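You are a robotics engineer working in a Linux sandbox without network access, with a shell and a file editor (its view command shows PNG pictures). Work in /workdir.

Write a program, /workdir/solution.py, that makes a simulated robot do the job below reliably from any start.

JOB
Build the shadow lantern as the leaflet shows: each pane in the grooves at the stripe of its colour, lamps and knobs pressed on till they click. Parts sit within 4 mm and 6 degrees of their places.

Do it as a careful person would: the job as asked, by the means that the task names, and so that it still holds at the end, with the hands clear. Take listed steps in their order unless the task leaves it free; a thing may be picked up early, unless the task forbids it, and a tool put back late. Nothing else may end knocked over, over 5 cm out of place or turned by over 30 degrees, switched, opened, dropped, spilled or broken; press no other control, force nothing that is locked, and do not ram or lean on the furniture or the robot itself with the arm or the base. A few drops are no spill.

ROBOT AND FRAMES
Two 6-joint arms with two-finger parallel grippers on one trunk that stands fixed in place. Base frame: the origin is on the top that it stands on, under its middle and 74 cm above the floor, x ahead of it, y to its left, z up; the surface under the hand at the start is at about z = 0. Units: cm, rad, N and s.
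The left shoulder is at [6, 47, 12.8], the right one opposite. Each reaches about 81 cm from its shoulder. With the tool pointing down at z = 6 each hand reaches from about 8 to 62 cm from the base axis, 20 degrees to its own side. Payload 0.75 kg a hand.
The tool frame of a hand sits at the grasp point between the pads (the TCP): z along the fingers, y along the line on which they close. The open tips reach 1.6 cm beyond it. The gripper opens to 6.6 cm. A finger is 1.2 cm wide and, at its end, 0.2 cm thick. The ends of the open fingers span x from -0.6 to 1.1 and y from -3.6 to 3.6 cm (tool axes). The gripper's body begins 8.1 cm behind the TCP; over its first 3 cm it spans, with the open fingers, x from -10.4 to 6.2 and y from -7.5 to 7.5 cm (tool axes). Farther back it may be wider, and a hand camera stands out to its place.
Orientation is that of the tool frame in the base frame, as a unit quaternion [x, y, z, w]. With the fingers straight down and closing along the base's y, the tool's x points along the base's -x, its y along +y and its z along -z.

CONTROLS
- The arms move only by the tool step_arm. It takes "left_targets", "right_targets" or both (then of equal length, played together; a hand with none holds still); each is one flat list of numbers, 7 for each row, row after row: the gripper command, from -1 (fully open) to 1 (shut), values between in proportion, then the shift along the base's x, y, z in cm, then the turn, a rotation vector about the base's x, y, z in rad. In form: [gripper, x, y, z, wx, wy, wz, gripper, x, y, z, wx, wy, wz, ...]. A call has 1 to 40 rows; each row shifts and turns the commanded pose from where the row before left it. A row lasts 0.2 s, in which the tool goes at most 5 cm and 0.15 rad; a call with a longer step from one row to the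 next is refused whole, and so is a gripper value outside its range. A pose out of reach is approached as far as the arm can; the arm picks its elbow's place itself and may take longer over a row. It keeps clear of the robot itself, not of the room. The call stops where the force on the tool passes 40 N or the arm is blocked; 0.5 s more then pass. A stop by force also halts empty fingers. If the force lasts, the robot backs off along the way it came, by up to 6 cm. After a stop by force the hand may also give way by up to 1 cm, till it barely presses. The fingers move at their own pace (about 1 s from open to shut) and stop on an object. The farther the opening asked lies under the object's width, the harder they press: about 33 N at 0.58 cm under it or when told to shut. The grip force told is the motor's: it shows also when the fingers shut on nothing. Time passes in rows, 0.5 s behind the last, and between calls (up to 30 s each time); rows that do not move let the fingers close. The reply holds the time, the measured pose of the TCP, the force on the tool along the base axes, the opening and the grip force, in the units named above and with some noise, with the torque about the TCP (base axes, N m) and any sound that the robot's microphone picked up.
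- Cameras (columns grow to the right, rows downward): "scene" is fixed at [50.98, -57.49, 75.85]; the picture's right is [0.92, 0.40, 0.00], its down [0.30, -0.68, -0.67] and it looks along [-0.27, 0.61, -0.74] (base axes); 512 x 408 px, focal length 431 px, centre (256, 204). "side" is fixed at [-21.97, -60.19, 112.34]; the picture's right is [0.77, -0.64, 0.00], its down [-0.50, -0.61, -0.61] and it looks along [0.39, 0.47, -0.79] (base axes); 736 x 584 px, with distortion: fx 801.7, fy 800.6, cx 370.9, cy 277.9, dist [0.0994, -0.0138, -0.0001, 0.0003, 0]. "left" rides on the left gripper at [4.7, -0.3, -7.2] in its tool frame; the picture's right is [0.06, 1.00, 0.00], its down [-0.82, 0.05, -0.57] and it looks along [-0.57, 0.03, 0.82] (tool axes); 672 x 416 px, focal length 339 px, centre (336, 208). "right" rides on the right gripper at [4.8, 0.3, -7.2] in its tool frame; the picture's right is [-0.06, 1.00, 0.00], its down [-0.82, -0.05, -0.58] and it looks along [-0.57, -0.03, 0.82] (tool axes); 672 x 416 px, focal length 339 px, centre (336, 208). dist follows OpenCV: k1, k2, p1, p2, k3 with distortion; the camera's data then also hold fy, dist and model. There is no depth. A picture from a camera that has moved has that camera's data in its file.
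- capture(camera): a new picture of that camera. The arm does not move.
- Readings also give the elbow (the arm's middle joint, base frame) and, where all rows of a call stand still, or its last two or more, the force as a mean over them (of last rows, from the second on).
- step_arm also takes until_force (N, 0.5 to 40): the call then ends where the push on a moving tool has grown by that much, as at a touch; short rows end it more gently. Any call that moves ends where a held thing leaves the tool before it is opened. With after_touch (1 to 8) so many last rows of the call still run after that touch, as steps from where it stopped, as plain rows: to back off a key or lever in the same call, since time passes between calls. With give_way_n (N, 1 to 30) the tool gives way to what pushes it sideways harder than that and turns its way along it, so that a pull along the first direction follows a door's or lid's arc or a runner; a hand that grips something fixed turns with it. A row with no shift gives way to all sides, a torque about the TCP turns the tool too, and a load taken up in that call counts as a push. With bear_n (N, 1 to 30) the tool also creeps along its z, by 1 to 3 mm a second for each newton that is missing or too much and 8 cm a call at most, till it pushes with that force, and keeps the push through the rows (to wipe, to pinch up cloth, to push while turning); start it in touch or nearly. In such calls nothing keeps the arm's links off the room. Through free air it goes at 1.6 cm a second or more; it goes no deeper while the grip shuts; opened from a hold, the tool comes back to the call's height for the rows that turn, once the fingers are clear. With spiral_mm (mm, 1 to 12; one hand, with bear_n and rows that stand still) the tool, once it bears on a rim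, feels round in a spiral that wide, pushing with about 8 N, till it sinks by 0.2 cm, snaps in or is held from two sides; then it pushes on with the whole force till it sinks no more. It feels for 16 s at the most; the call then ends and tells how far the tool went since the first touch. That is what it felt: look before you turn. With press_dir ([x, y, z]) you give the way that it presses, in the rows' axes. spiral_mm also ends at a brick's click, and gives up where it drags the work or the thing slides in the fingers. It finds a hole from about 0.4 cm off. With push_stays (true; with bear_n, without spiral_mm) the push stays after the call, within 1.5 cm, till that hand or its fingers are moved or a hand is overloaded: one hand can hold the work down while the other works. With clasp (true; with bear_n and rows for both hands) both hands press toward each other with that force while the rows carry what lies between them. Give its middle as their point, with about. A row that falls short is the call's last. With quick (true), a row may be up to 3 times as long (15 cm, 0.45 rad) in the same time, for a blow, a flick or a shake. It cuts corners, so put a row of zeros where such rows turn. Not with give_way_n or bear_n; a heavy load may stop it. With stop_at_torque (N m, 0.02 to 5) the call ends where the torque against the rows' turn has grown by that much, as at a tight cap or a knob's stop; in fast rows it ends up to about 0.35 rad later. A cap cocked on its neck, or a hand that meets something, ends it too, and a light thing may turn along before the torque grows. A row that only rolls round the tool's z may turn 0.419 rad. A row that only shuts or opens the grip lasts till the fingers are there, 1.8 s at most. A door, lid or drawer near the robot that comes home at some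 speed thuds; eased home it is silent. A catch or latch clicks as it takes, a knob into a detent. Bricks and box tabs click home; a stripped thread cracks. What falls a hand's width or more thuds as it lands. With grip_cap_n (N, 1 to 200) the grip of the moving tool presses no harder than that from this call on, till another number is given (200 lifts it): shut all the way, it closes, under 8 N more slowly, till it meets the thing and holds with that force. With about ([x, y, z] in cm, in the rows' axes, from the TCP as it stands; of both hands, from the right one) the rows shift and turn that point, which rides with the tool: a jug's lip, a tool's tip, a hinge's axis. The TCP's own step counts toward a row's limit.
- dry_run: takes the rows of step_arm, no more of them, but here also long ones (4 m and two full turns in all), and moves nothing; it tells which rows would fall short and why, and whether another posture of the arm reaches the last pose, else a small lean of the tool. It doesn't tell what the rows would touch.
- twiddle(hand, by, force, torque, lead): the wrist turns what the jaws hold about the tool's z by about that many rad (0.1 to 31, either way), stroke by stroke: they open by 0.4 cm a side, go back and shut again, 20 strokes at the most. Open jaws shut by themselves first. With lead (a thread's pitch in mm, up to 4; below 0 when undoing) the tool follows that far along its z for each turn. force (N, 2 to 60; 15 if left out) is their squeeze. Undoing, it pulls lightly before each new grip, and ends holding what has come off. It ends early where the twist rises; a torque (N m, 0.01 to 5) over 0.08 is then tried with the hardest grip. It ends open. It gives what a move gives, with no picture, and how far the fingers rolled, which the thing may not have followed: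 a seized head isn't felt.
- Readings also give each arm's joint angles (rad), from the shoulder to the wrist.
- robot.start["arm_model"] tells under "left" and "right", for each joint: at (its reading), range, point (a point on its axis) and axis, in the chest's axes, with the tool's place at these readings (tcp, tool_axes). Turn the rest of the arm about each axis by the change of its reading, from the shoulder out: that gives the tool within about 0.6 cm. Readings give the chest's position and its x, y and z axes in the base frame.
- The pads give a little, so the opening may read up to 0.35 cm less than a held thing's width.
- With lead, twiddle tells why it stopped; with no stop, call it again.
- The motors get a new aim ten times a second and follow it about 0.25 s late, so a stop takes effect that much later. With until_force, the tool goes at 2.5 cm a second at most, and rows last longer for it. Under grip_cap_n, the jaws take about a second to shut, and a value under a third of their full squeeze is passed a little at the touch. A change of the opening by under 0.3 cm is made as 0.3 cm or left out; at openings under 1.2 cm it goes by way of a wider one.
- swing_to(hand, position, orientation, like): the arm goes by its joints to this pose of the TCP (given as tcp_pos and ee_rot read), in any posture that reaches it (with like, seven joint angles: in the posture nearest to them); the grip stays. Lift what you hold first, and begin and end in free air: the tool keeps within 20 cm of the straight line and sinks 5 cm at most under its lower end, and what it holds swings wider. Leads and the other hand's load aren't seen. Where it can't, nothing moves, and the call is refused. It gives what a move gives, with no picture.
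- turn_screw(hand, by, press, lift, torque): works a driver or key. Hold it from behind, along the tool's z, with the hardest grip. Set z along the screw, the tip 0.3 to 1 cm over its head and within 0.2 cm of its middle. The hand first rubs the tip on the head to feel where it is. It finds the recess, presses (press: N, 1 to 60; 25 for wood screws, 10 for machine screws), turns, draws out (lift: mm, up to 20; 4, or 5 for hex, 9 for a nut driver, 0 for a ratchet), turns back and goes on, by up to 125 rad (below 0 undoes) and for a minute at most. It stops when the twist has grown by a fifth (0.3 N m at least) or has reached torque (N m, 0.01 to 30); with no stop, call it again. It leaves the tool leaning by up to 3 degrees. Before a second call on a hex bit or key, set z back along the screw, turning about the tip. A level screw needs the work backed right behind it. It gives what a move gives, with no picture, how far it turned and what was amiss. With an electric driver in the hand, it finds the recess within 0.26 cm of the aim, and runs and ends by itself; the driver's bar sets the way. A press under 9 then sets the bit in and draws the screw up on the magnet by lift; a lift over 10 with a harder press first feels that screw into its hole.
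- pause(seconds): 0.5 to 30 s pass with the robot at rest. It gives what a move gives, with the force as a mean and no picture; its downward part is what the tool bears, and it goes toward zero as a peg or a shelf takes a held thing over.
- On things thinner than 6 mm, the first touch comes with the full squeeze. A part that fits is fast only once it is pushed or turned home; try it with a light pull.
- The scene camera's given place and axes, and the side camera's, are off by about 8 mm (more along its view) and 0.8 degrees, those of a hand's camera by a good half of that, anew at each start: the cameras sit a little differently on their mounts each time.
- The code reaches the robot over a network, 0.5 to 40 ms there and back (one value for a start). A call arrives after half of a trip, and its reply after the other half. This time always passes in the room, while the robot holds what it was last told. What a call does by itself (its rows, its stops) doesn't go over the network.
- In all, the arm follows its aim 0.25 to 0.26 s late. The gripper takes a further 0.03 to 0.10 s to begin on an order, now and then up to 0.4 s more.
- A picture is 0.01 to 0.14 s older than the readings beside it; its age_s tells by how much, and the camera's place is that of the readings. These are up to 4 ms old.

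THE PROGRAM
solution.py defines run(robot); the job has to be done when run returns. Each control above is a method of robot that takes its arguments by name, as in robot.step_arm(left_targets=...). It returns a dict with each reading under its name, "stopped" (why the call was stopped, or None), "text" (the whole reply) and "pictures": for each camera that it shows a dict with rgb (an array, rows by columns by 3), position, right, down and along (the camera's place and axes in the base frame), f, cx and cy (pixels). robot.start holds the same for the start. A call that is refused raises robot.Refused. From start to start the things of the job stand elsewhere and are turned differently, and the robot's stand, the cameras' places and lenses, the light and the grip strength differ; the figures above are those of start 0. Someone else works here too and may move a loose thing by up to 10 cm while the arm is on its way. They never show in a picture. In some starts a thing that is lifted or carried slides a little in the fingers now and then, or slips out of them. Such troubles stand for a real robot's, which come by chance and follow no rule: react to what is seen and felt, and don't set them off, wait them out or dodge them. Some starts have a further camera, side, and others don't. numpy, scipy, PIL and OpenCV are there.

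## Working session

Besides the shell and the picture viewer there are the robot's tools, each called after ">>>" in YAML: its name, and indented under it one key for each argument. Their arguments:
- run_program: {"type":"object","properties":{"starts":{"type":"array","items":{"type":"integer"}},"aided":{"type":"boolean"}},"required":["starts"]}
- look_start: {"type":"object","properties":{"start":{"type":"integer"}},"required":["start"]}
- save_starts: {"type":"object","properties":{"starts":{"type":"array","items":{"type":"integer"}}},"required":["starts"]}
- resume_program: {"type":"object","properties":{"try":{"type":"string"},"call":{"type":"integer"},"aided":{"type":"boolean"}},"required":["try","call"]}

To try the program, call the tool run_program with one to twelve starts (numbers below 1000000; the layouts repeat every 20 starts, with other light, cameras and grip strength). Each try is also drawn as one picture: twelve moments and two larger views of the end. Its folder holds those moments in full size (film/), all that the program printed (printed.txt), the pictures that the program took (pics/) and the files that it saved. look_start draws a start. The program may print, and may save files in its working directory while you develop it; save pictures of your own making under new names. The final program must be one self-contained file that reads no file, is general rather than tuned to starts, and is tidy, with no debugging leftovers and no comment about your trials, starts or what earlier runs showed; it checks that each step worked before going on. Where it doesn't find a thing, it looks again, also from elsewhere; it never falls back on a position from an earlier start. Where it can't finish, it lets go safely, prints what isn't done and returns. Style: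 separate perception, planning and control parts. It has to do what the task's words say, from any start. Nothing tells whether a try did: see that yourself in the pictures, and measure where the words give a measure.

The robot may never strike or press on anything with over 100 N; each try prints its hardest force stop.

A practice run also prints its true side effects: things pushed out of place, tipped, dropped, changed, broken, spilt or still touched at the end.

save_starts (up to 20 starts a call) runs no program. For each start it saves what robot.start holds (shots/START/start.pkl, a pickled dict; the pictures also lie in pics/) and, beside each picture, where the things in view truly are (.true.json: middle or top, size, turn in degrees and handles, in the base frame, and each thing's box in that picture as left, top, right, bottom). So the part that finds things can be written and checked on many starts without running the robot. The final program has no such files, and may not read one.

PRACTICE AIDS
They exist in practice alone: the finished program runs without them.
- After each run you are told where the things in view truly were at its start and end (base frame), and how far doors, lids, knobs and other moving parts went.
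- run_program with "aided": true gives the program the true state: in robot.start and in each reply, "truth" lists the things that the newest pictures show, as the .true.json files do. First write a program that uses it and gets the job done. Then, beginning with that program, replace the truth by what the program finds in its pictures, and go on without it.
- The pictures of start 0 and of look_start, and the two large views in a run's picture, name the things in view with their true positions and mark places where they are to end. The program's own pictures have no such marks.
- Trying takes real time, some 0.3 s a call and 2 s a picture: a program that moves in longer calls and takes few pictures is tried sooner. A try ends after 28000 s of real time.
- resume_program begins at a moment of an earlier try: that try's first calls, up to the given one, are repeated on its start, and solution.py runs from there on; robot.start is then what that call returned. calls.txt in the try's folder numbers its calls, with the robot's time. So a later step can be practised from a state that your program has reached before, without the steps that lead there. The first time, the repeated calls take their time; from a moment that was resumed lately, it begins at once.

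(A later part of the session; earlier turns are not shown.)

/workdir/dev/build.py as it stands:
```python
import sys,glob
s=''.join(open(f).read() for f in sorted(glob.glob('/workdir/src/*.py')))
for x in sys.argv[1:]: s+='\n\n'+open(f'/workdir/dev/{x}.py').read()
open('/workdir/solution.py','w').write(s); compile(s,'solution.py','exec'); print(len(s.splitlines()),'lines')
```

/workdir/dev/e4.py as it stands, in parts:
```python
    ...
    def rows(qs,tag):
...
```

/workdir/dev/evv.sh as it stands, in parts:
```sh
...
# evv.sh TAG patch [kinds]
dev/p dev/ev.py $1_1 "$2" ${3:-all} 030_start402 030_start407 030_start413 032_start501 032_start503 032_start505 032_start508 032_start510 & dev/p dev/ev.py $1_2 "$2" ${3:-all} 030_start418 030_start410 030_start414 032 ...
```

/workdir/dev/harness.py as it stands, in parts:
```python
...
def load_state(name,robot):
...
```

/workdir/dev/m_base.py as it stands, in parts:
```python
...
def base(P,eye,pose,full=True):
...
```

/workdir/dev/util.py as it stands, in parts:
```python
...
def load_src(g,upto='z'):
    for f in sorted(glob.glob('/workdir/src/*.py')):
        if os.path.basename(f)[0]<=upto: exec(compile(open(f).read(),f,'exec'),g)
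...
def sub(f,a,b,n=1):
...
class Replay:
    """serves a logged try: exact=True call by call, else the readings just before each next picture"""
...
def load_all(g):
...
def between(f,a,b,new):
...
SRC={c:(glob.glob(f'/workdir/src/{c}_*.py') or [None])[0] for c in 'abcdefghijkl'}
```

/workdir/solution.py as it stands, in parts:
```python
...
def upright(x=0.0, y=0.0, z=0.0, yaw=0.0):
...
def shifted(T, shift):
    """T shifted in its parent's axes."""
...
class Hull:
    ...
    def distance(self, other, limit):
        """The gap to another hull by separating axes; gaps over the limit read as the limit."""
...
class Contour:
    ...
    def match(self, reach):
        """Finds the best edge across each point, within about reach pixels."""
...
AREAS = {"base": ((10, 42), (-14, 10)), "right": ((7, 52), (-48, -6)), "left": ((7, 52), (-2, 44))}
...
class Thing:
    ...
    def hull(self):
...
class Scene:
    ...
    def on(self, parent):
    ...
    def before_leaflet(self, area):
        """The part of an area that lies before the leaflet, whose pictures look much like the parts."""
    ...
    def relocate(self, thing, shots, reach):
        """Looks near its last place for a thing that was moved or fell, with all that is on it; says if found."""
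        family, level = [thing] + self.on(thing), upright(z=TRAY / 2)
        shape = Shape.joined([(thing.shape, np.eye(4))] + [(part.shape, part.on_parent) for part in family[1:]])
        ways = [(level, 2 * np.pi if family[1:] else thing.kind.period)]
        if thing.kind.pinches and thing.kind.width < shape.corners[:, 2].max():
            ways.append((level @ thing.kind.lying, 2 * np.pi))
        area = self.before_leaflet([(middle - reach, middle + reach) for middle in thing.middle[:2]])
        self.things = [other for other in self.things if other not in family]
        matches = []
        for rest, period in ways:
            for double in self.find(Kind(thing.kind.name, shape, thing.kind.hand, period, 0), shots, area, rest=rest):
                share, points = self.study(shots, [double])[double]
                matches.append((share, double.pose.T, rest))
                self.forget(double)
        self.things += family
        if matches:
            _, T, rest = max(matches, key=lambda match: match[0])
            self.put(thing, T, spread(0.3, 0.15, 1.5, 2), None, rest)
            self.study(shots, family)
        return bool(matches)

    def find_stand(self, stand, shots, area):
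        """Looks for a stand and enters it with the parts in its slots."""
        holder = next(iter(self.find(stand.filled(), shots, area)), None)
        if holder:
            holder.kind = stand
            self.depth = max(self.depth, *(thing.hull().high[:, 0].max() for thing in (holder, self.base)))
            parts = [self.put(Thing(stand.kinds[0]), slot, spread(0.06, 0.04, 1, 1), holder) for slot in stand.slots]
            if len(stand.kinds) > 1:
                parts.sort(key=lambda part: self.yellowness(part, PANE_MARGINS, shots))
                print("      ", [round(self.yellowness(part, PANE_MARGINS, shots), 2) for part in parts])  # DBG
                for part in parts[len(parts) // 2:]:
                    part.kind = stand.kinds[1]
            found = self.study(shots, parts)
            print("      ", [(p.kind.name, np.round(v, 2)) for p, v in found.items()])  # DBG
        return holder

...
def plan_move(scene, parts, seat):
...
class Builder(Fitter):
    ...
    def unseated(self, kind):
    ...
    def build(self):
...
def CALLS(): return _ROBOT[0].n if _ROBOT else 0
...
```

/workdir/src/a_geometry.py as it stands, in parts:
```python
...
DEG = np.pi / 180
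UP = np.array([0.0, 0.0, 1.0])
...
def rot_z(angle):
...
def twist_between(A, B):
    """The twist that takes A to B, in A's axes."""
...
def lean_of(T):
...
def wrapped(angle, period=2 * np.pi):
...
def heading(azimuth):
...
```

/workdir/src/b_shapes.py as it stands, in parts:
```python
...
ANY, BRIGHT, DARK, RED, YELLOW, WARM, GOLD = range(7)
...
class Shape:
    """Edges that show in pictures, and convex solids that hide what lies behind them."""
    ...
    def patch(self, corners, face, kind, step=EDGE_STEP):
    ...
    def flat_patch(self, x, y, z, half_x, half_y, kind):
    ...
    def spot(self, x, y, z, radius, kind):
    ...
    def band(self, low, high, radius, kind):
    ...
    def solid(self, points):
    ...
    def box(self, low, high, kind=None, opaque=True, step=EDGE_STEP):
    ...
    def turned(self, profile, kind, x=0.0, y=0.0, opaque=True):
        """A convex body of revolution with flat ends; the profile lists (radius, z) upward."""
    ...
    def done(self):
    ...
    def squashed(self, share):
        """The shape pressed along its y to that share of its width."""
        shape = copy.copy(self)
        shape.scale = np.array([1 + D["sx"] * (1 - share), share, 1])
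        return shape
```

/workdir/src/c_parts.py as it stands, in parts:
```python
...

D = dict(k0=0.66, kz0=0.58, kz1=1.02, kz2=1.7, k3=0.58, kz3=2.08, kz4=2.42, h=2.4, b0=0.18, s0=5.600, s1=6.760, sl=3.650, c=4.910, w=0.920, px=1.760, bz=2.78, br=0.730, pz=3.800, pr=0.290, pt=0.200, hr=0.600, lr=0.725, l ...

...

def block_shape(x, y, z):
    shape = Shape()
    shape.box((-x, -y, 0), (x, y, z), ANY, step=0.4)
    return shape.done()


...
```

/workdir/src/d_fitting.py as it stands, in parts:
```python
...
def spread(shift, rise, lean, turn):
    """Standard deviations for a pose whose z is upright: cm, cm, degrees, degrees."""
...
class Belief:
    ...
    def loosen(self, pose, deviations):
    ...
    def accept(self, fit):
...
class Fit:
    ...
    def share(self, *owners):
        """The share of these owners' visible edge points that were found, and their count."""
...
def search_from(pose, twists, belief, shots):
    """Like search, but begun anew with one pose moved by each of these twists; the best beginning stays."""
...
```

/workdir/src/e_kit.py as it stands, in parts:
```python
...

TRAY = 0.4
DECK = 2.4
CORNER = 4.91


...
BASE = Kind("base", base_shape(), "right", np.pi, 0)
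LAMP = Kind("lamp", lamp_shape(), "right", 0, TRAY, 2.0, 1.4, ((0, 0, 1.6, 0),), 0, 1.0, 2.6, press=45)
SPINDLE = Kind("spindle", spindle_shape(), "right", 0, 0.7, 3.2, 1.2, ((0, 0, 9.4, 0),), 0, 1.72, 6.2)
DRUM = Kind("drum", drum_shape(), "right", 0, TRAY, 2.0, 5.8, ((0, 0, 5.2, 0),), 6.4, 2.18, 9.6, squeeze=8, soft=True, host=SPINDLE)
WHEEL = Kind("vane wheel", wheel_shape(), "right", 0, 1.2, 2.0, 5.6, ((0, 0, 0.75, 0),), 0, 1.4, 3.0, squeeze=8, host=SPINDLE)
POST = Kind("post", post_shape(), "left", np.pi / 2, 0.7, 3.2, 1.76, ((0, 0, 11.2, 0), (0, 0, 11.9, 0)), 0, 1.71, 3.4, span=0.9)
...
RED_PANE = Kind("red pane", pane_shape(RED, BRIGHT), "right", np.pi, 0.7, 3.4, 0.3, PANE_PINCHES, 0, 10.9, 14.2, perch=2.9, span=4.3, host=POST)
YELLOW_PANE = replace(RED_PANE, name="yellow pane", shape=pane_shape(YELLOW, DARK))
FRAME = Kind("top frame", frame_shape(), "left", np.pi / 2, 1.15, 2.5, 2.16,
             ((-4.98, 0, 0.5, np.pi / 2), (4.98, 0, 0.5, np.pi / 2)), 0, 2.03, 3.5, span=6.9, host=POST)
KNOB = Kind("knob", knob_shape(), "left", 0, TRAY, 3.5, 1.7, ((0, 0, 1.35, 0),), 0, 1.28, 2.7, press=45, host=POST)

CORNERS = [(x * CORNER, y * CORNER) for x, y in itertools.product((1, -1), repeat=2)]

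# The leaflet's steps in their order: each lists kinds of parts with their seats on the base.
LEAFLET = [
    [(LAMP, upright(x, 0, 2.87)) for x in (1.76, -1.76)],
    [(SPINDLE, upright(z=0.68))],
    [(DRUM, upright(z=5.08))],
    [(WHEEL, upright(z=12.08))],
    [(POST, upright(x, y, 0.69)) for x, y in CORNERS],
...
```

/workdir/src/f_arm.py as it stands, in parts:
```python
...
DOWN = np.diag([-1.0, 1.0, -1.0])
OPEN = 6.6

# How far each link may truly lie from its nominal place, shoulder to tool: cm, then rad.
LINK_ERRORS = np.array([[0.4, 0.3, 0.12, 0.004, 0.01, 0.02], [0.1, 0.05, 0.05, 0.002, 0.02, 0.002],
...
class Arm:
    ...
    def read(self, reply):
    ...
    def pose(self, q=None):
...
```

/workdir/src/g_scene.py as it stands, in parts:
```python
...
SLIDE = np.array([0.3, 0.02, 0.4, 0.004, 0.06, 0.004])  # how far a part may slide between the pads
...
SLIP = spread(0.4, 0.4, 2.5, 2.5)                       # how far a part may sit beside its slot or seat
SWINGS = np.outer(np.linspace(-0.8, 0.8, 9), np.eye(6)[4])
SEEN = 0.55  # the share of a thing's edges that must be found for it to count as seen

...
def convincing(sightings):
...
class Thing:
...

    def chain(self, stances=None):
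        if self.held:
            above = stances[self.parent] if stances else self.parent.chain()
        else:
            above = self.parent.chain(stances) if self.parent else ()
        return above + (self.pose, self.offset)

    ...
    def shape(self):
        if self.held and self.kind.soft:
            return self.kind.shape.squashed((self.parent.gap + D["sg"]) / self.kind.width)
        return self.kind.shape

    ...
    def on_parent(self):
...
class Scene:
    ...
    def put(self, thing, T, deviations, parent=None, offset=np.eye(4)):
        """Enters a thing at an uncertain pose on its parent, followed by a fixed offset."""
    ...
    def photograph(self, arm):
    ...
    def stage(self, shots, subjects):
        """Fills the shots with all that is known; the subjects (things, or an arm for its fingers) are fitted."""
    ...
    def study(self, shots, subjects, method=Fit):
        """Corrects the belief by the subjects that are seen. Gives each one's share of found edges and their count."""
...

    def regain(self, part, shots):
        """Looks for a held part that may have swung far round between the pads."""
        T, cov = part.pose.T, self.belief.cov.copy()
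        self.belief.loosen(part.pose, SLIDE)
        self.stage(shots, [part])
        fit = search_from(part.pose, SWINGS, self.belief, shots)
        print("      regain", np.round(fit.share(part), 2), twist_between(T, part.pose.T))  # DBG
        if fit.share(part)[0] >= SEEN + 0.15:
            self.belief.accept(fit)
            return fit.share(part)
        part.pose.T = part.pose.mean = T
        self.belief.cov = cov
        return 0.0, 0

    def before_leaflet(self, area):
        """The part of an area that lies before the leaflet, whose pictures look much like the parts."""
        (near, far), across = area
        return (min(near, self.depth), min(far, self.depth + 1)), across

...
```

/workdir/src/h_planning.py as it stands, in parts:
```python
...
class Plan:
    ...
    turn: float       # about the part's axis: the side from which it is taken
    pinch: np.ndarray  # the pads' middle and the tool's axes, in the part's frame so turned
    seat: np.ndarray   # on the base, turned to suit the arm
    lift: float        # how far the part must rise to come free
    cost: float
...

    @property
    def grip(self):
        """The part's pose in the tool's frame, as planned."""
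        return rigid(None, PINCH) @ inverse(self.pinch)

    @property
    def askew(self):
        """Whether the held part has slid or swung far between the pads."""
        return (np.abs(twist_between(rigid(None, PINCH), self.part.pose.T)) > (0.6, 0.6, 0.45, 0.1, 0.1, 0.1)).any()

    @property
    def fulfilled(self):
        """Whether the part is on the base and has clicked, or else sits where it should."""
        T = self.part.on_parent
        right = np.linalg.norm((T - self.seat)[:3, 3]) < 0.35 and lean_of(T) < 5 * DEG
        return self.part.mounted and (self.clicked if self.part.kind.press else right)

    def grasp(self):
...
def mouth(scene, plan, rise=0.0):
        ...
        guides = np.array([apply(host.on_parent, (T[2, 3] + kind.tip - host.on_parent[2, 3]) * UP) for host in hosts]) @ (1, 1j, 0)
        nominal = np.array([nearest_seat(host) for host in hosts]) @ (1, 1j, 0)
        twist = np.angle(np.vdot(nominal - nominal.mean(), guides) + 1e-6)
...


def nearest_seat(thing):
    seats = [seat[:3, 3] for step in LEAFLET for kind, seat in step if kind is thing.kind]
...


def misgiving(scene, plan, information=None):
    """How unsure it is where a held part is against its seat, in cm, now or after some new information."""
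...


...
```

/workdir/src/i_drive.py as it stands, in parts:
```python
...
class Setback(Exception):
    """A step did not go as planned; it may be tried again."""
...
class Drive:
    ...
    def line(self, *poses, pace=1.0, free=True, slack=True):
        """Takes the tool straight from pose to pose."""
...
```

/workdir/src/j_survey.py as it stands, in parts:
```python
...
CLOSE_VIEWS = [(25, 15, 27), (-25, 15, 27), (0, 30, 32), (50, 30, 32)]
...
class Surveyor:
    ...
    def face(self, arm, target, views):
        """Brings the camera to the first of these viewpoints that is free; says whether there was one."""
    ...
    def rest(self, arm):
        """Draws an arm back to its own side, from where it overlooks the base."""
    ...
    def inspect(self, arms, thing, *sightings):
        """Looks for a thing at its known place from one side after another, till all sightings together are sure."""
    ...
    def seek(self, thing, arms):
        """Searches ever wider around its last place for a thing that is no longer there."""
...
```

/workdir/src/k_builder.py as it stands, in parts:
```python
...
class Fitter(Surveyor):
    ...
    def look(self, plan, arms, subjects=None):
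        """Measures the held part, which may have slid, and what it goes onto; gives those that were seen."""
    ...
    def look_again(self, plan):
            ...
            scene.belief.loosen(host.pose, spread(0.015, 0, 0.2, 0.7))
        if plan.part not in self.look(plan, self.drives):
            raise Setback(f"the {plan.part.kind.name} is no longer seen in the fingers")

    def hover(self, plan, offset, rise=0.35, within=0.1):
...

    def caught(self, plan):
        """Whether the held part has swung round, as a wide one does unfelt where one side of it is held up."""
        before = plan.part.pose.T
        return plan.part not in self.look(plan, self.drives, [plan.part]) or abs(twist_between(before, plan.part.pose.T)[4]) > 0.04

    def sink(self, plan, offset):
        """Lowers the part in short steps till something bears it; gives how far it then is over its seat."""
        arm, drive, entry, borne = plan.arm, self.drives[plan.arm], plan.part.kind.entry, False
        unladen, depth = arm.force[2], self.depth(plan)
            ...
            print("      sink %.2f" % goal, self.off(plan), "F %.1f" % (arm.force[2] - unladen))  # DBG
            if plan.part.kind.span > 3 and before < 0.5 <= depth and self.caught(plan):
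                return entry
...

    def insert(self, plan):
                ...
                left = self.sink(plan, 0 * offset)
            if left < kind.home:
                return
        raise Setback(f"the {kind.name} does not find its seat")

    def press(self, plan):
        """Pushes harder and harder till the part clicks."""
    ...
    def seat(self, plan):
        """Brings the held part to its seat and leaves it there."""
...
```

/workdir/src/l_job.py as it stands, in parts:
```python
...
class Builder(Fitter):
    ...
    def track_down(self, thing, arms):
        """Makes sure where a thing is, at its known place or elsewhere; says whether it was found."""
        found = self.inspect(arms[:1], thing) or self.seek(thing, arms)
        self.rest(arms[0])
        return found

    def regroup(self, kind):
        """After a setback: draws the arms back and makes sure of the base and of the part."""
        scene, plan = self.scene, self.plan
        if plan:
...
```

```bash
cd /workdir; dev/p - <<'EOF'
from util import *
K=SRC['k']
sub(K,'''        if plan.part not in self.look(plan, self.drives):
            raise Setback(f"the {plan.part.kind.name} is no longer seen in the fingers")
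''','''        self.keep_in_sight(plan)

    def keep_in_sight(self, plan, subjects=None):
        if plan.part not in self.look(plan, self.drives, subjects):
            raise Setback(f"the {plan.part.kind.name} is no longer seen in the fingers")
''')
between(K,'    def caught(','    def sink(','''    def caught(self, plan):
        """Whether the held part has swung or slid, as a wide one does unfelt where it is held up."""
        kind, before = plan.part.kind, plan.part.pose.T
        self.keep_in_sight(plan, [plan.part])
        slip = np.abs(twist_between(before, plan.part.pose.T))
        return slip[4] > max(0.04, 0.3 / (kind.lever + kind.width / 2)) or slip[2] > 0.3

''')
sub(K,'if plan.part.kind.span > 3 and before < 0.5','if plan.part.kind.wide and before < 0.5')
sub(K,'''            if left < kind.home:
                return
        raise''','''            if left < kind.home:
                return
            if kind.steady and plan.askew:
                raise Setback(f"the {kind.name} has slid in the fingers")
        raise''')
sub(SRC['e'],'''    @property
    def home(self):''','''    @property
    def wide(self):
        return self.steady or self.span > 3

    @property
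    def home(self):''')
sub(SRC['h'],'(0.6, 0.6, 0.45, 0.1, 0.1, 0.1)','(0.45, 0.6, 0.45, 0.1, 0.1, 0.1)')
G=SRC['g']
between(G,'    def regain(','    def before_leaflet','''    def regain(self, part, shots):
        """Looks for a part that may have swung far round between the pads, or hangs askew over its seat."""
        T, cov = part.pose.T, self.belief.cov.copy()
        self.belief.loosen(part.pose, SLIDE if part.held else 1.5 * SLIP)
        self.stage(shots, [part])
        fit = search_from(part.pose, SWINGS if part.held else LEANS + 0.7 * part.kind.entry * np.eye(6)[2], self.belief, shots)
        print("      regain", np.round(fit.share(part), 2), twist_between(T, part.pose.T))  # DBG
        if fit.share(part)[0] >= SEEN + 0.15:
            self.belief.accept(fit)
            return fit.share(part)
        part.pose.T = part.pose.mean = T
        self.belief.cov = cov
        return 0.0, 0

''')
sub(G,'''SEEN = 0.55''','''LEANS = np.array([np.r_[0, 0, 0, 0.18 * ring * heading(2 * np.pi * k / (5 * ring or 1))]
                  for ring in range(4) for k in range(5 * ring or 1)])
SEEN = 0.55''')
EOF
cat > dev/t8.py <<'EOF'
from v1 import *
import time
r=Replay('032_start517'); job,plan=load_state('runs/032_start517/s177.pkl',r); sc=job.scene
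sc.put(plan.part, plan.seat, spread(0.04, 0.15, 0.2, 0), sc.base)
caps=[i for i in sorted(r.file) if 185<i<207]; shots=[]
for i in caps:
    j=i
    while r.log[j][1]=='capture': j-=1
    for a in sc.arms.values(): a.read(r.log[j][3])
    r.k=i; cam=r.log[i][2]['camera']; s=sc.photograph(sc.arms[cam]); shots.append(s); sc.study([s],[sc.base],search)
    if len(shots)>=2:
        T,cov=plan.part.pose.T,sc.belief.cov.copy(); means=[p.mean for p in sc.belief.poses]
        t=time.time(); print(i,cam,sc.regain(plan.part,shots[-int(sys.argv[1]):]),plan.part.middle-sc.base.T[:3,3],np.degrees(lean_of(plan.part.T)),time.time()-t)
        for p,m in zip(sc.belief.poses,means): p.T=p.mean=m
        plan.part.pose.T=plan.part.pose.mean=T; sc.belief.cov=cov
EOF
dev/p dev/t8.py 1; dev/p dev/t8.py 2
```

```text
      regain [  0.89 168.  ] [ 0.     0.     0.98  -0.056  0.537  0.   ]
189 right (np.float64(0.8917422805513654), 168) [-0.004  0.098 13.563] 30.755749835492328 4.07720160484314
      regain [ 0.93 95.  ] [0.    0.    0.98  0.167 0.514 0.   ]
191 right (np.float64(0.9308040945153487), 95) [ 0.017  0.163 13.498] 30.38758342136483 3.6208059787750244
      regain [ 0.92 94.  ] [0.    0.    0.98  0.167 0.514 0.   ]
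193 right (np.float64(0.9226750788536477), 94) [ 0.1    0.269 13.351] 30.34164103501352 3.5608959197998047
      regain [ 0.96 59.  ] [0.    0.    0.98  0.167 0.514 0.   ]
195 right (np.float64(0.9566346447346574), 59) [-0.05   0.352 13.342] 30.07683573857568 3.4004085063934326
      regain [ 0.93 74.  ] [0.    0.    0.98  0.167 0.514 0.   ]
197 right (np.float64(0.9324324324324325), 74) [-0.115  0.32  13.322] 30.273263568065516 3.5115532875061035
      regain [  0.93 101.  ] [ 0.     0.     0.98  -0.056  0.537  0.   ]
199 left (np.float64(0.9312774264207571), 101) [-0.002 -0.015 13.344] 33.77091311690641 3.1880955696105957
      regain [  0.94 107.  ] [ 0.     0.     0.98  -0.056  0.537  0.   ]
201 left (np.float64(0.9439252336448598), 107) [ 0.12  -0.073 13.162] 32.78000902593437 3.1959750652313232
      regain [ 0.91 92.  ] [0.    0.    0.98  0.111 0.342 0.   ]
203 left (np.float64(0.9068931367086328), 92) [ 0.049 -0.027 13.267] 26.042667412110408 3.31573748588562
      regain [ 0.94 92.  ] [0.    0.    0.98  0.111 0.342 0.   ]
205 left (np.float64(0.9350936079154843), 92) [-0.191 -0.188 13.139] 24.540937666344114 3.105039358139038
      regain [  0.91 287.  ] [0.    0.    0.98  0.167 0.514 0.   ]
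189 right (np.float64(0.9114870451105181), 287) [ 0.005  0.152 13.381] 30.26114088690703 5.346193790435791
      regain [  0.92 263.  ] [ 0.     0.     0.98  -0.056  0.537  0.   ]
191 right (np.float64(0.9159121006840536), 263) [ 0.023  0.072 13.62 ] 30.590765763400707 6.124537467956543
      regain [  0.92 191.  ] [0.    0.    0.98  0.167 0.514 0.   ]
193 right (np.float64(0.9221774277262663), 191) [ 0.016  0.157 13.524] 30.37723911338763 5.480424165725708
      regain [  0.93 155.  ] [0.    0.    0.98  0.167 0.514 0.   ]
195 right (np.float64(0.9259039525062808), 155) [-0.03   0.171 13.488] 30.220883192353647 5.329133987426758
      regain [  0.94 133.  ] [0.    0.    0.98  0.167 0.514 0.   ]
197 right (np.float64(0.935931297397255), 133) [ 0.008  0.203 13.415] 30.17353742671241 5.304388523101807
      regain [  0.91 178.  ] [ 0.     0.     0.98  -0.056  0.537  0.   ]
199 left (np.float64(0.9085925177911695), 178) [ 0.011  0.14  13.481] 30.497083109135822 5.372392416000366
      regain [  0.91 206.  ] [ 0.     0.     0.98  -0.056  0.537  0.   ]
201 left (np.float64(0.9148186559526665), 206) [ 0.039  0.017 13.315] 33.942838053927424 5.2310791015625
      regain [  0.9 196. ] [0.    0.    0.98  0.167 0.514 0.   ]
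203 left (np.float64(0.8976795484825056), 196) [ 0.064 -0.137 13.216] 29.235205979810615 5.051382064819336
      regain [  0.94 185.  ] [ 0.     0.     0.98  -0.111  0.342  0.   ]
205 left (np.float64(0.9364822549997149), 185) [ 0.025  0.086 13.411] 25.638095235118715 4.531214952468872
```

```bash
cd /workdir; dev/p - <<'EOF'
from util import *
G=SRC['g']; H=SRC['h']; J=SRC['j']; L=SRC['l']
sub(G,'''        fit = search_from(part.pose, SWINGS if part.held else LEANS + 0.7 * part.kind.entry * np.eye(6)[2], self.belief, shots)
''','''        starts = SWINGS if part.held else [np.zeros(6), *LEANS + 0.7 * part.kind.entry * np.eye(6)[2]]
        fit = search_from(part.pose, starts, self.belief, shots)
''')
sub(G,'''    def chain(self, stances=None):''','''    @property
    def seat(self):
        """The nearest place on the base that the leaflet gives for its kind."""
        seats = [seat[:3, 3] for step in LEAFLET for kind, seat in step if kind is self.kind]
        return min(seats, key=lambda seat: np.linalg.norm(seat - self.on_parent[:3, 3]))

    @property
    def sits_right(self):
        return np.linalg.norm(self.on_parent[:3, 3] - self.seat) < 0.35 and lean_of(self.on_parent) < 5 * DEG

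    def chain(self, stances=None):''')
sub(H,'''        T = self.part.on_parent
        right = np.linalg.norm((T - self.seat)[:3, 3]) < 0.35 and lean_of(T) < 5 * DEG
        return self.part.mounted and (self.clicked if self.part.kind.press else right)
''','''        return self.part.mounted and (self.clicked if self.part.kind.press else self.part.sits_right)
''')
sub(H,'np.array([nearest_seat(host) for host in hosts])','np.array([host.seat for host in hosts])')
between(H,'def nearest_seat','def misgiving','')
sub(L,'''        found = self.inspect(arms[:1], thing) or self.seek(thing, arms)
        self.rest(arms[0])
''','''        found = self.inspect(arms[:1], thing)
        if thing.mounted and not (found and thing.sits_right):
            shots = [self.scene.photograph(arms[0]) for view in CLOSE_VIEWS if self.face(arms[0], thing.middle, [view])]
            found |= convincing([self.scene.regain(thing, shots[-2:])])
        found = found or self.seek(thing, arms)
        self.rest(arms[0])
''')
EOF
grep -n "nearest_seat" -r src dev/*.py; grep -n "\.seat\b" src/*.py | head -30
```

```text
src/g_scene.py:57:        return np.linalg.norm(self.on_parent[:3, 3] - self.seat) < 0.35 and lean_of(self.on_parent) < 5 * DEG
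src/h_planning.py:211:    T, hosts = shifted(plan.seat, (kind.entry + min(rise, 0)) * UP), hosts_of(scene, kind, plan.seat)
src/h_planning.py:214:        nominal = np.array([host.seat for host in hosts]) @ (1, 1j, 0)
src/h_planning.py:225:               for host in hosts_of(scene, plan.part.kind, plan.seat) or [scene.base]]
src/k_builder.py:84:        return [plan.part, self.scene.base] + hosts_of(self.scene, plan.part.kind, plan.seat)
src/k_builder.py:232:        self.scene.put(plan.part, plan.seat, spread(0.04, 0.15, 0.2, 2 * bool(kind.period)), self.scene.base)
src/k_builder.py:239:        print("  confirm", np.round(sighting, 2), twist_between(plan.seat, part.on_parent))  # DBG
src/l_job.py:53:            self.seat(self.plan)
src/l_job.py:65:            scene.put(part, plan.seat, doubt * (0.5, 0.5, 3, 1, 1, 1), scene.base)
```

```bash
cd /workdir; cp src/c_parts.py src_old4/c_parts_with_D.py; cat > /tmp/oldshapes.py <<'EOF'
from util import *; load_all(globals())
pickle.dump({k.name:(k.shape.rows,k.shape.corners) for k in (BASE,LAMP,SPINDLE,DRUM,WHEEL,POST,RED_PANE,YELLOW_PANE,FRAME,KNOB)},open('/tmp/shapes.pkl','wb'))
EOF
dev/p /tmp/oldshapes.py; dev/p - <<'EOF'
from util import *
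C=SRC['c']
between(C,'D = dict(','def block_shape','''DECK = 2.4     # the height of the base's top
CORNER = 4.91  # from the base's middle to a post's axis, along x and along y
CORNERS = [(x * CORNER, y * CORNER) for x, y in itertools.product((1, -1), repeat=2)]


def base_shape():
    """The plinth with its stripes, its sockets for the posts and the spindle, and its lamp holders."""
    shape = Shape(glossy=True)
    shape.box((-7, -7, 0.18), (7, 7, DECK), DARK, step=0.3)
    for side in (1, -1):
        shape.flat_patch(side * 6.18, 0, DECK, 0.58, 3.65, YELLOW)
        shape.flat_patch(0, side * 6.18, DECK, 3.65, 0.58, RED)
        shape.turned([(0.73, DECK), (0.73, 2.78)], BRIGHT, side * 1.76)
        shape.turned([(0.29, 2.78), (0.29, 3.8)], None, side * 1.76)
    for x, y in CORNERS:
        shape.flat_patch(x, y, DECK, 0.92, 0.92, DARK)
    shape.spot(0, 0, DECK, 0.6, DARK)
    return shape.done()


def lamp_shape():
    shape = Shape()
    shape.turned([(0.725, 0), (0.69, 2.55), (0.57, 2.76)], BRIGHT)
    shape.ring(0, 0, 1.34, 0.725, (1, 0), (1, 0), YELLOW, UP)
    return shape.done()


def wheel_shape():
    """An open ring, and the hub with its bore."""
    shape = Shape()
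    shape.turned([(2.81, 0), (2.81, 1.01)], YELLOW, opaque=False)
    shape.turned([(2.81, 0), (2.81, 0.85)], None)
    shape.ring(0, 0, 1.01, 2.81, (1, 0), (0, -1), ANY, -UP)
    for radius in (0.7, 0.31):
        shape.spot(0, 0, 1.13, radius, ANY)
    return shape.done()


def drum_shape():
    shape = Shape()
    shape.turned([(2.92, 0), (2.92, 6.4)], ANY)
    for low in (0.42, 5.61):
        shape.band(low, low + 0.38, 2.92, RED)
    shape.turned([(0.8, 6.4), (0.8, 7.0)], ANY)
    shape.spot(0, 0, 7.0, 0.3, DARK)
    return shape.done()


def spindle_shape():
    shape = Shape()
    shape.turned([(0.48, 0), (0.6, 0.12), (0.6, 10.56)], ANY)
    shape.turned([(0.25, 10.56), (0.25, 12.68), (0.15, 12.85)], ANY)
    return shape.done()


def post_shape():
    """A square bar with a groove in each face and a pin on top."""
    shape, half, top = Shape(glossy=True), 0.877, 12.68
    shape.box((-half, -half, 0), (half, half, top), RED)
    for k, side in itertools.product(range(4), (1, -1)):
        out, across = heading(k * np.pi / 2), side * heading((k + 1) * np.pi / 2)
        foot = half * out + 0.225 * across
        shape.line(foot + 1.9 * UP, foot + top * UP, out, out, BRIGHT, across, 0.4)
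    shape.turned([(0.3, top), (0.3, 14.52), (0.1, 14.85)], ANY)
    return shape.done()


def pane_shape(kind, print_kind):
    """A plate with five-petalled blossoms printed on both faces."""
    shape, skin, height = Shape(), 0.145, 10.72
    shape.box((-skin, -4.35, 0), (skin, 4.35, height), kind)
    blossoms = [(0, 0, 1, 30)] + [(2.43 * y, 3.755 * z, 0.3, 15) for y, z in itertools.product((1, -1), repeat=2)]
    for (y, z, scale, count), side in itertools.product(blossoms, (1, -1)):
        angle = np.arange(count) * 2 * np.pi / count
        off = wrapped(angle, 2 * np.pi / 5)
        radius = scale * (1.08 * np.cos(off) + np.sqrt(0.81 ** 2 - (1.08 * np.sin(off)) ** 2))
        outline = np.c_[0 * angle, radius * np.sin(angle), radius * np.cos(angle)]
        shape.patch(outline + (side * skin, y, z + height / 2), (side, 0, 0), print_kind)
    return shape.done()


def frame_shape():
    shape, outer, inner, top = Shape(glossy=True), 6.06, 3.9, 0.78
    shape.box((-outer, -outer, 0), (outer, outer, top), RED, opaque=False)
    for k in range(4):
        R = rot_z(k * np.pi / 2)
        shape.solid([R @ p for p in itertools.product((inner, outer), (-outer, outer), (0, top))])
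        for z, face in ((top, UP), (0, -UP)):
            shape.line(R @ (inner, -inner, z), R @ (inner, inner, z), face, -R[:, 0], RED)
        shape.spot(*R @ (4.9, 4.9, top), 0.355, DARK)
    return shape.done()


def knob_shape():
    shape = Shape()
    shape.turned([(0.74, 0), (0.74, 0.41)], GOLD)
    shape.turned([(0.66, 0.58), (0.85, 1.02), (0.85, 1.7), (0.58, 2.08), (0.1, 2.42)], GOLD, opaque=False)
    shape.turned([(0.78, 0.7), (0.78, 1.8), (0.2, 2.45)], None)
    return shape.done()


''')
sub(SRC['b'],'1 + D["sx"] * (1 - share)','1 + 0.2 * (1 - share)')
sub(SRC['g'],'self.parent.gap + D["sg"]','self.parent.gap + PAD_GIVE')
sub(SRC['f'],'OPEN = 6.6\n','OPEN = 6.6\nPAD_GIVE = 0.12  # how much narrower than a softly held thing the opening reads\n')
E=SRC['e']
sub(E,'TRAY = 0.4\nDECK = 2.4\nCORNER = 4.91\n','TRAY = 0.4  # the height of the trays\' floors\n')
sub(E,'CORNERS = [(x * CORNER, y * CORNER) for x, y in itertools.product((1, -1), repeat=2)]\n\n','')
sub(SRC['l'],'''            shots = [self.scene.photograph(arms[0]) for view in CLOSE_VIEWS if self.face(arms[0], thing.middle, [view])]
            found |= convincing([self.scene.regain(thing, shots[-2:])])
''','''            views = (view for view in CLOSE_VIEWS if self.face(arms[0], thing.middle, [view]))
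            shots = [self.scene.photograph(arms[0]) for _ in itertools.islice(views, 2)]
            found |= convincing([self.scene.regain(thing, shots)])
''')
EOF
dev/p - <<'EOF'
from util import *; load_all(globals())
old=pickle.load(open('/tmp/shapes.pkl','rb'))
srt=lambda a:a.round(5)[np.lexsort(a.round(5).T)]
for k in (BASE,LAMP,SPINDLE,DRUM,WHEEL,POST,RED_PANE,YELLOW_PANE,FRAME,KNOB):
    a,b=old[k.name]; print(k.name,a.shape==k.shape.rows.shape and np.abs(srt(a)-srt(k.shape.rows)).max(),np.abs(srt(b)-srt(k.shape.corners)).max())
EOF
grep -n 'D\[' src/*.py; grep -n "DBG\|ALT" src/*.py | cut -c1-110; python3 -c "import pyflakes" ; python3 -c "import pycodestyle"; awk 'length>120' src/*.py | grep -v DBG | wc -l
```

```text
base 0.0 0.0
lamp 0.0 0.0
spindle 0.0 0.0
drum 0.0 0.0
vane wheel 0.0 0.0
post 0.0 0.0
red pane 0.0 0.0
yellow pane 0.0 0.0
top frame 0.0 0.0
knob 0.0 0.0
src/a_geometry.py:65:    return np.r_[D[:3, 3], rotvec(D[:3, :3])]
src/d_fitting.py:318:        print("      jump%s %.0f/%.0f" % ("!" * int(jumped.score > best.score + needed), 
src/g_scene.py:161:        print("      regain", np.round(fit.share(part), 2), twist_between(T, part.pose.T)) 
src/g_scene.py:187:                print("   ", kind.name, np.round([x, y], 1), round(_, 2), round(share, 2), 
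src/g_scene.py:225:                print("      ", [round(self.yellowness(part, PANE_MARGINS, shots), 2) for p
src/g_scene.py:229:            print("      ", [(p.kind.name, np.round(v, 2)) for p, v in found.items()])  # D
src/g_scene.py:235:        if base: print("    stripes", self.yellowness(base, STRIPES, shots), self.yellownes
src/i_drive.py:51:        if extra(reply): print("      text", extra(reply))  # DBG
src/j_survey.py:35:        if not path: print("  no way", arm.hand, arm.q, q)  # DBG
src/j_survey.py:73:        print("  spot", *[arm.hand for arm in arms], thing.kind.name, [np.round(v, 2).tolis
src/j_survey.py:111:                found = scene.study(shots, [arm], method)  # DBG
src/j_survey.py:112:                print(arm.hand, "fingers", np.round(found[arm], 2), twist_between(arm.nomi
src/j_survey.py:113:                if found[arm][0] >= SEEN:  # ALT if scene.study(shots, [arm], method)[arm]
src/j_survey.py:119:                    print(arm.hand, "base", np.round(found, 2))  # DBG
src/k_builder.py:49:            print("  grasp error", twist_between(plan.grasp(), arm.pose()), end="")  # DBG
src/k_builder.py:51:            print("  gap", arm.gap, "error", twist_between(plan.grasp(), arm.pose()))  # D
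src/k_builder.py:96:        print("  look", *[arm.hand for arm in arms], [np.round(v, 2).tolist() for v in fou
src/k_builder.py:146:            print("    hover", (10 * miss).round(1), end="")  # DBG
src/k_builder.py:149:        print()  # DBG
src/k_builder.py:168:            print("      sink %.2f" % goal, self.off(plan), "F %.1f" % (arm.force[2] - un
src/k_builder.py:185:            print("   peck", count, (10 * offset[:2]).round(1), end="")  # DBG
src/k_builder.py:205:            print("    push", force, self.off(plan), "F", arm.force)  # DBG
src/k_builder.py:226:        mark(self, plan, "over")  # DBG
src/k_builder.py:239:        print("  confirm", np.round(sighting, 2), twist_between(plan.seat, part.on_parent
src/k_builder.py:244:        mark(self, plan, "done")  # DBG
src/k_builder.py:246:    def off(self, plan):  # DBG
src/k_builder.py:247:        tip, M, T = plan.part.kind.tip * UP, mouth(self.scene, plan), plan.part.T  # DBG
src/k_builder.py:248:        return np.r_[10 * (apply(T, tip) - apply(M, tip)), 1000 * rotvec(T[:3, :3] @ M[:3
src/l_job.py:19:            print("!!", setback, "call", CALLS())  # DBG
src/l_job.py:45:        print(kind.name, self.plan.arm.hand, "tilt %.0f cost %.1f" % (np.degrees(np.arccos(-se
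17Traceback (most recent call last):
  File "<string>", line 1, in <module>
    import pyflakes
ModuleNotFoundError: No module named 'pyflakes'
Traceback (most recent call last):
  File "<string>", line 1, in <module>
    import pycodestyle
ModuleNotFoundError: No module named 'pycodestyle'
```

```bash
cd /workdir; dev/p - <<'EOF'
from util import *
G=SRC['g']
sub(G,'''            found = self.study(shots, parts)
''','''            found = self.study(shots, parts)  # ALT self.study(shots, parts)
''')
sub(G,'''                share, points = self.study(shots, [double])[double]
                matches.append((share, double.pose.T, rest))
''','''                matches.append((self.study(shots, [double])[double][0], double.pose.T, rest))
''')
EOF
cat > dev/final.py <<'EOF'
import glob,re,ast,builtins
out=[]
for l in ''.join(open(f).read() for f in sorted(glob.glob('/workdir/src/*.py'))).split('\n'):
    if l.endswith('# DBG'): continue
    m=re.match(r'(\s*).*  # ALT (.*)',l)
    out.append(m.group(1)+m.group(2) if m else l)
s=re.sub(r'\n{4,}','\n\n\n','\n'.join(out))
open('/workdir/solution.py','w').write(s); tree=ast.parse(s); print(len(s.splitlines()),'lines')
g={}; exec(compile(s,'solution.py','exec'),g)
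import symtable
def walk(t):
    for y in t.get_symbols():
        if y.is_global() and y.is_referenced() and y.get_name() not in g and not hasattr(builtins,y.get_name()): print('undefined',y.get_name(),t.get_name())
        if t.get_type()=='function' and y.is_local() and not y.is_referenced() and not y.is_parameter() and y.get_name()!='_' and not any(y.get_name() in [z.get_name() for z in c.get_symbols()] for c in kids(t)): print('unused local',y.get_name(),t.get_name())
    for c in t.get_children(): walk(c)
def kids(t): return [k for c in t.get_children() for k in [c]+kids(c)]
walk(symtable.symtable(s,'s','exec'))
words=re.findall(r'\w+',s)
for n in ast.walk(tree):
    names=[n.name] if isinstance(n,(ast.FunctionDef,ast.ClassDef)) else [x.id for t in n.targets for x in ast.walk(t) if isinstance(x,ast.Name) and x.id.isupper()] if isinstance(n,ast.Assign) else [a.asname or a.name for a in n.names] if isinstance(n,(ast.Import,ast.ImportFrom)) else []
    for x in names:
        if words.count(x)<2 and not x.startswith('__') and x!='run': print('never used',x)
print('long lines',sum(len(l)>120 for l in s.split('\n')))
EOF
dev/p dev/final.py
cat > dev/x_fault.py <<'EOF'
class Faulty(Builder):
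    """Shifts the program's own belief about a thing, so that the search for a moved thing gets exercised."""
    faults=None
    def fetch(self, kind, seat):
        sc=self.scene
        if self.faults is None:
            self.rng=np.random.default_rng(int(abs(sc.base.T[0,3])*1e4)); r=self.rng
            self.faults={int(k):'part' for k in (r.choice([0,1]),r.choice([2,3,4]),r.choice([5,7,9,11,13,13]),r.choice([14,15,16,17]))}
            self.faults[int(r.choice([2,3,6,8,10,12,16]))]='base'
        what=self.faults.pop(len(self.seated),None)
        if what:
            part=plan_move(sc,self.unseated(kind),seat).part; thing=sc.base if what=='base' else part.parent or part
            T=thing.pose.T; family=[thing]+sc.on(thing); others=[t for t in sc.things if t not in family]
            area=AREAS['base'] if what=='base' else sc.before_leaflet(AREAS[thing.kind.hand])
            for _ in range(300):
                d=self.rng.uniform(1.5,10)*heading(self.rng.uniform(0,6.3)); thing.pose.T=thing.pose.mean=shifted(T,d)@upright(yaw=self.rng.uniform(-.3,.3))
                if all(lo+4<v<hi-2 for v,(lo,hi) in zip(thing.middle,area)) and all(f.hull().distance(o.hull(),1)>.8 for o in others for f in family):
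                    print('!! FAULT',thing.kind.name,d.round(1),'call',CALLS()); break
            else: thing.pose.T=thing.pose.mean=T
        super().fetch(kind, seat)
@experiment
def run(robot):
    print(_os.getcwd()); Faulty(robot).build()
EOF
python3 dev/build.py harness x_fault
```

```text
2202 lines
undefined x top
undefined y top
undefined side top
undefined k top
undefined ring top
undefined lean top
undefined z top
unused local name genexpr
unused local around turned
unused local inward _detours
unused local side _waypoints
unused local chance _waypoints
unused local scale _waypoints
unused local spaces plans_for
unused local wide plans_for
unused local narrow plans_for
unused local retreat plan_move
unused local chain misgiving
unused local cov misgiving
unused local way seek
unused local kinds missing
unused local turn scan
unused local points look
long lines 17
2316 lines
```

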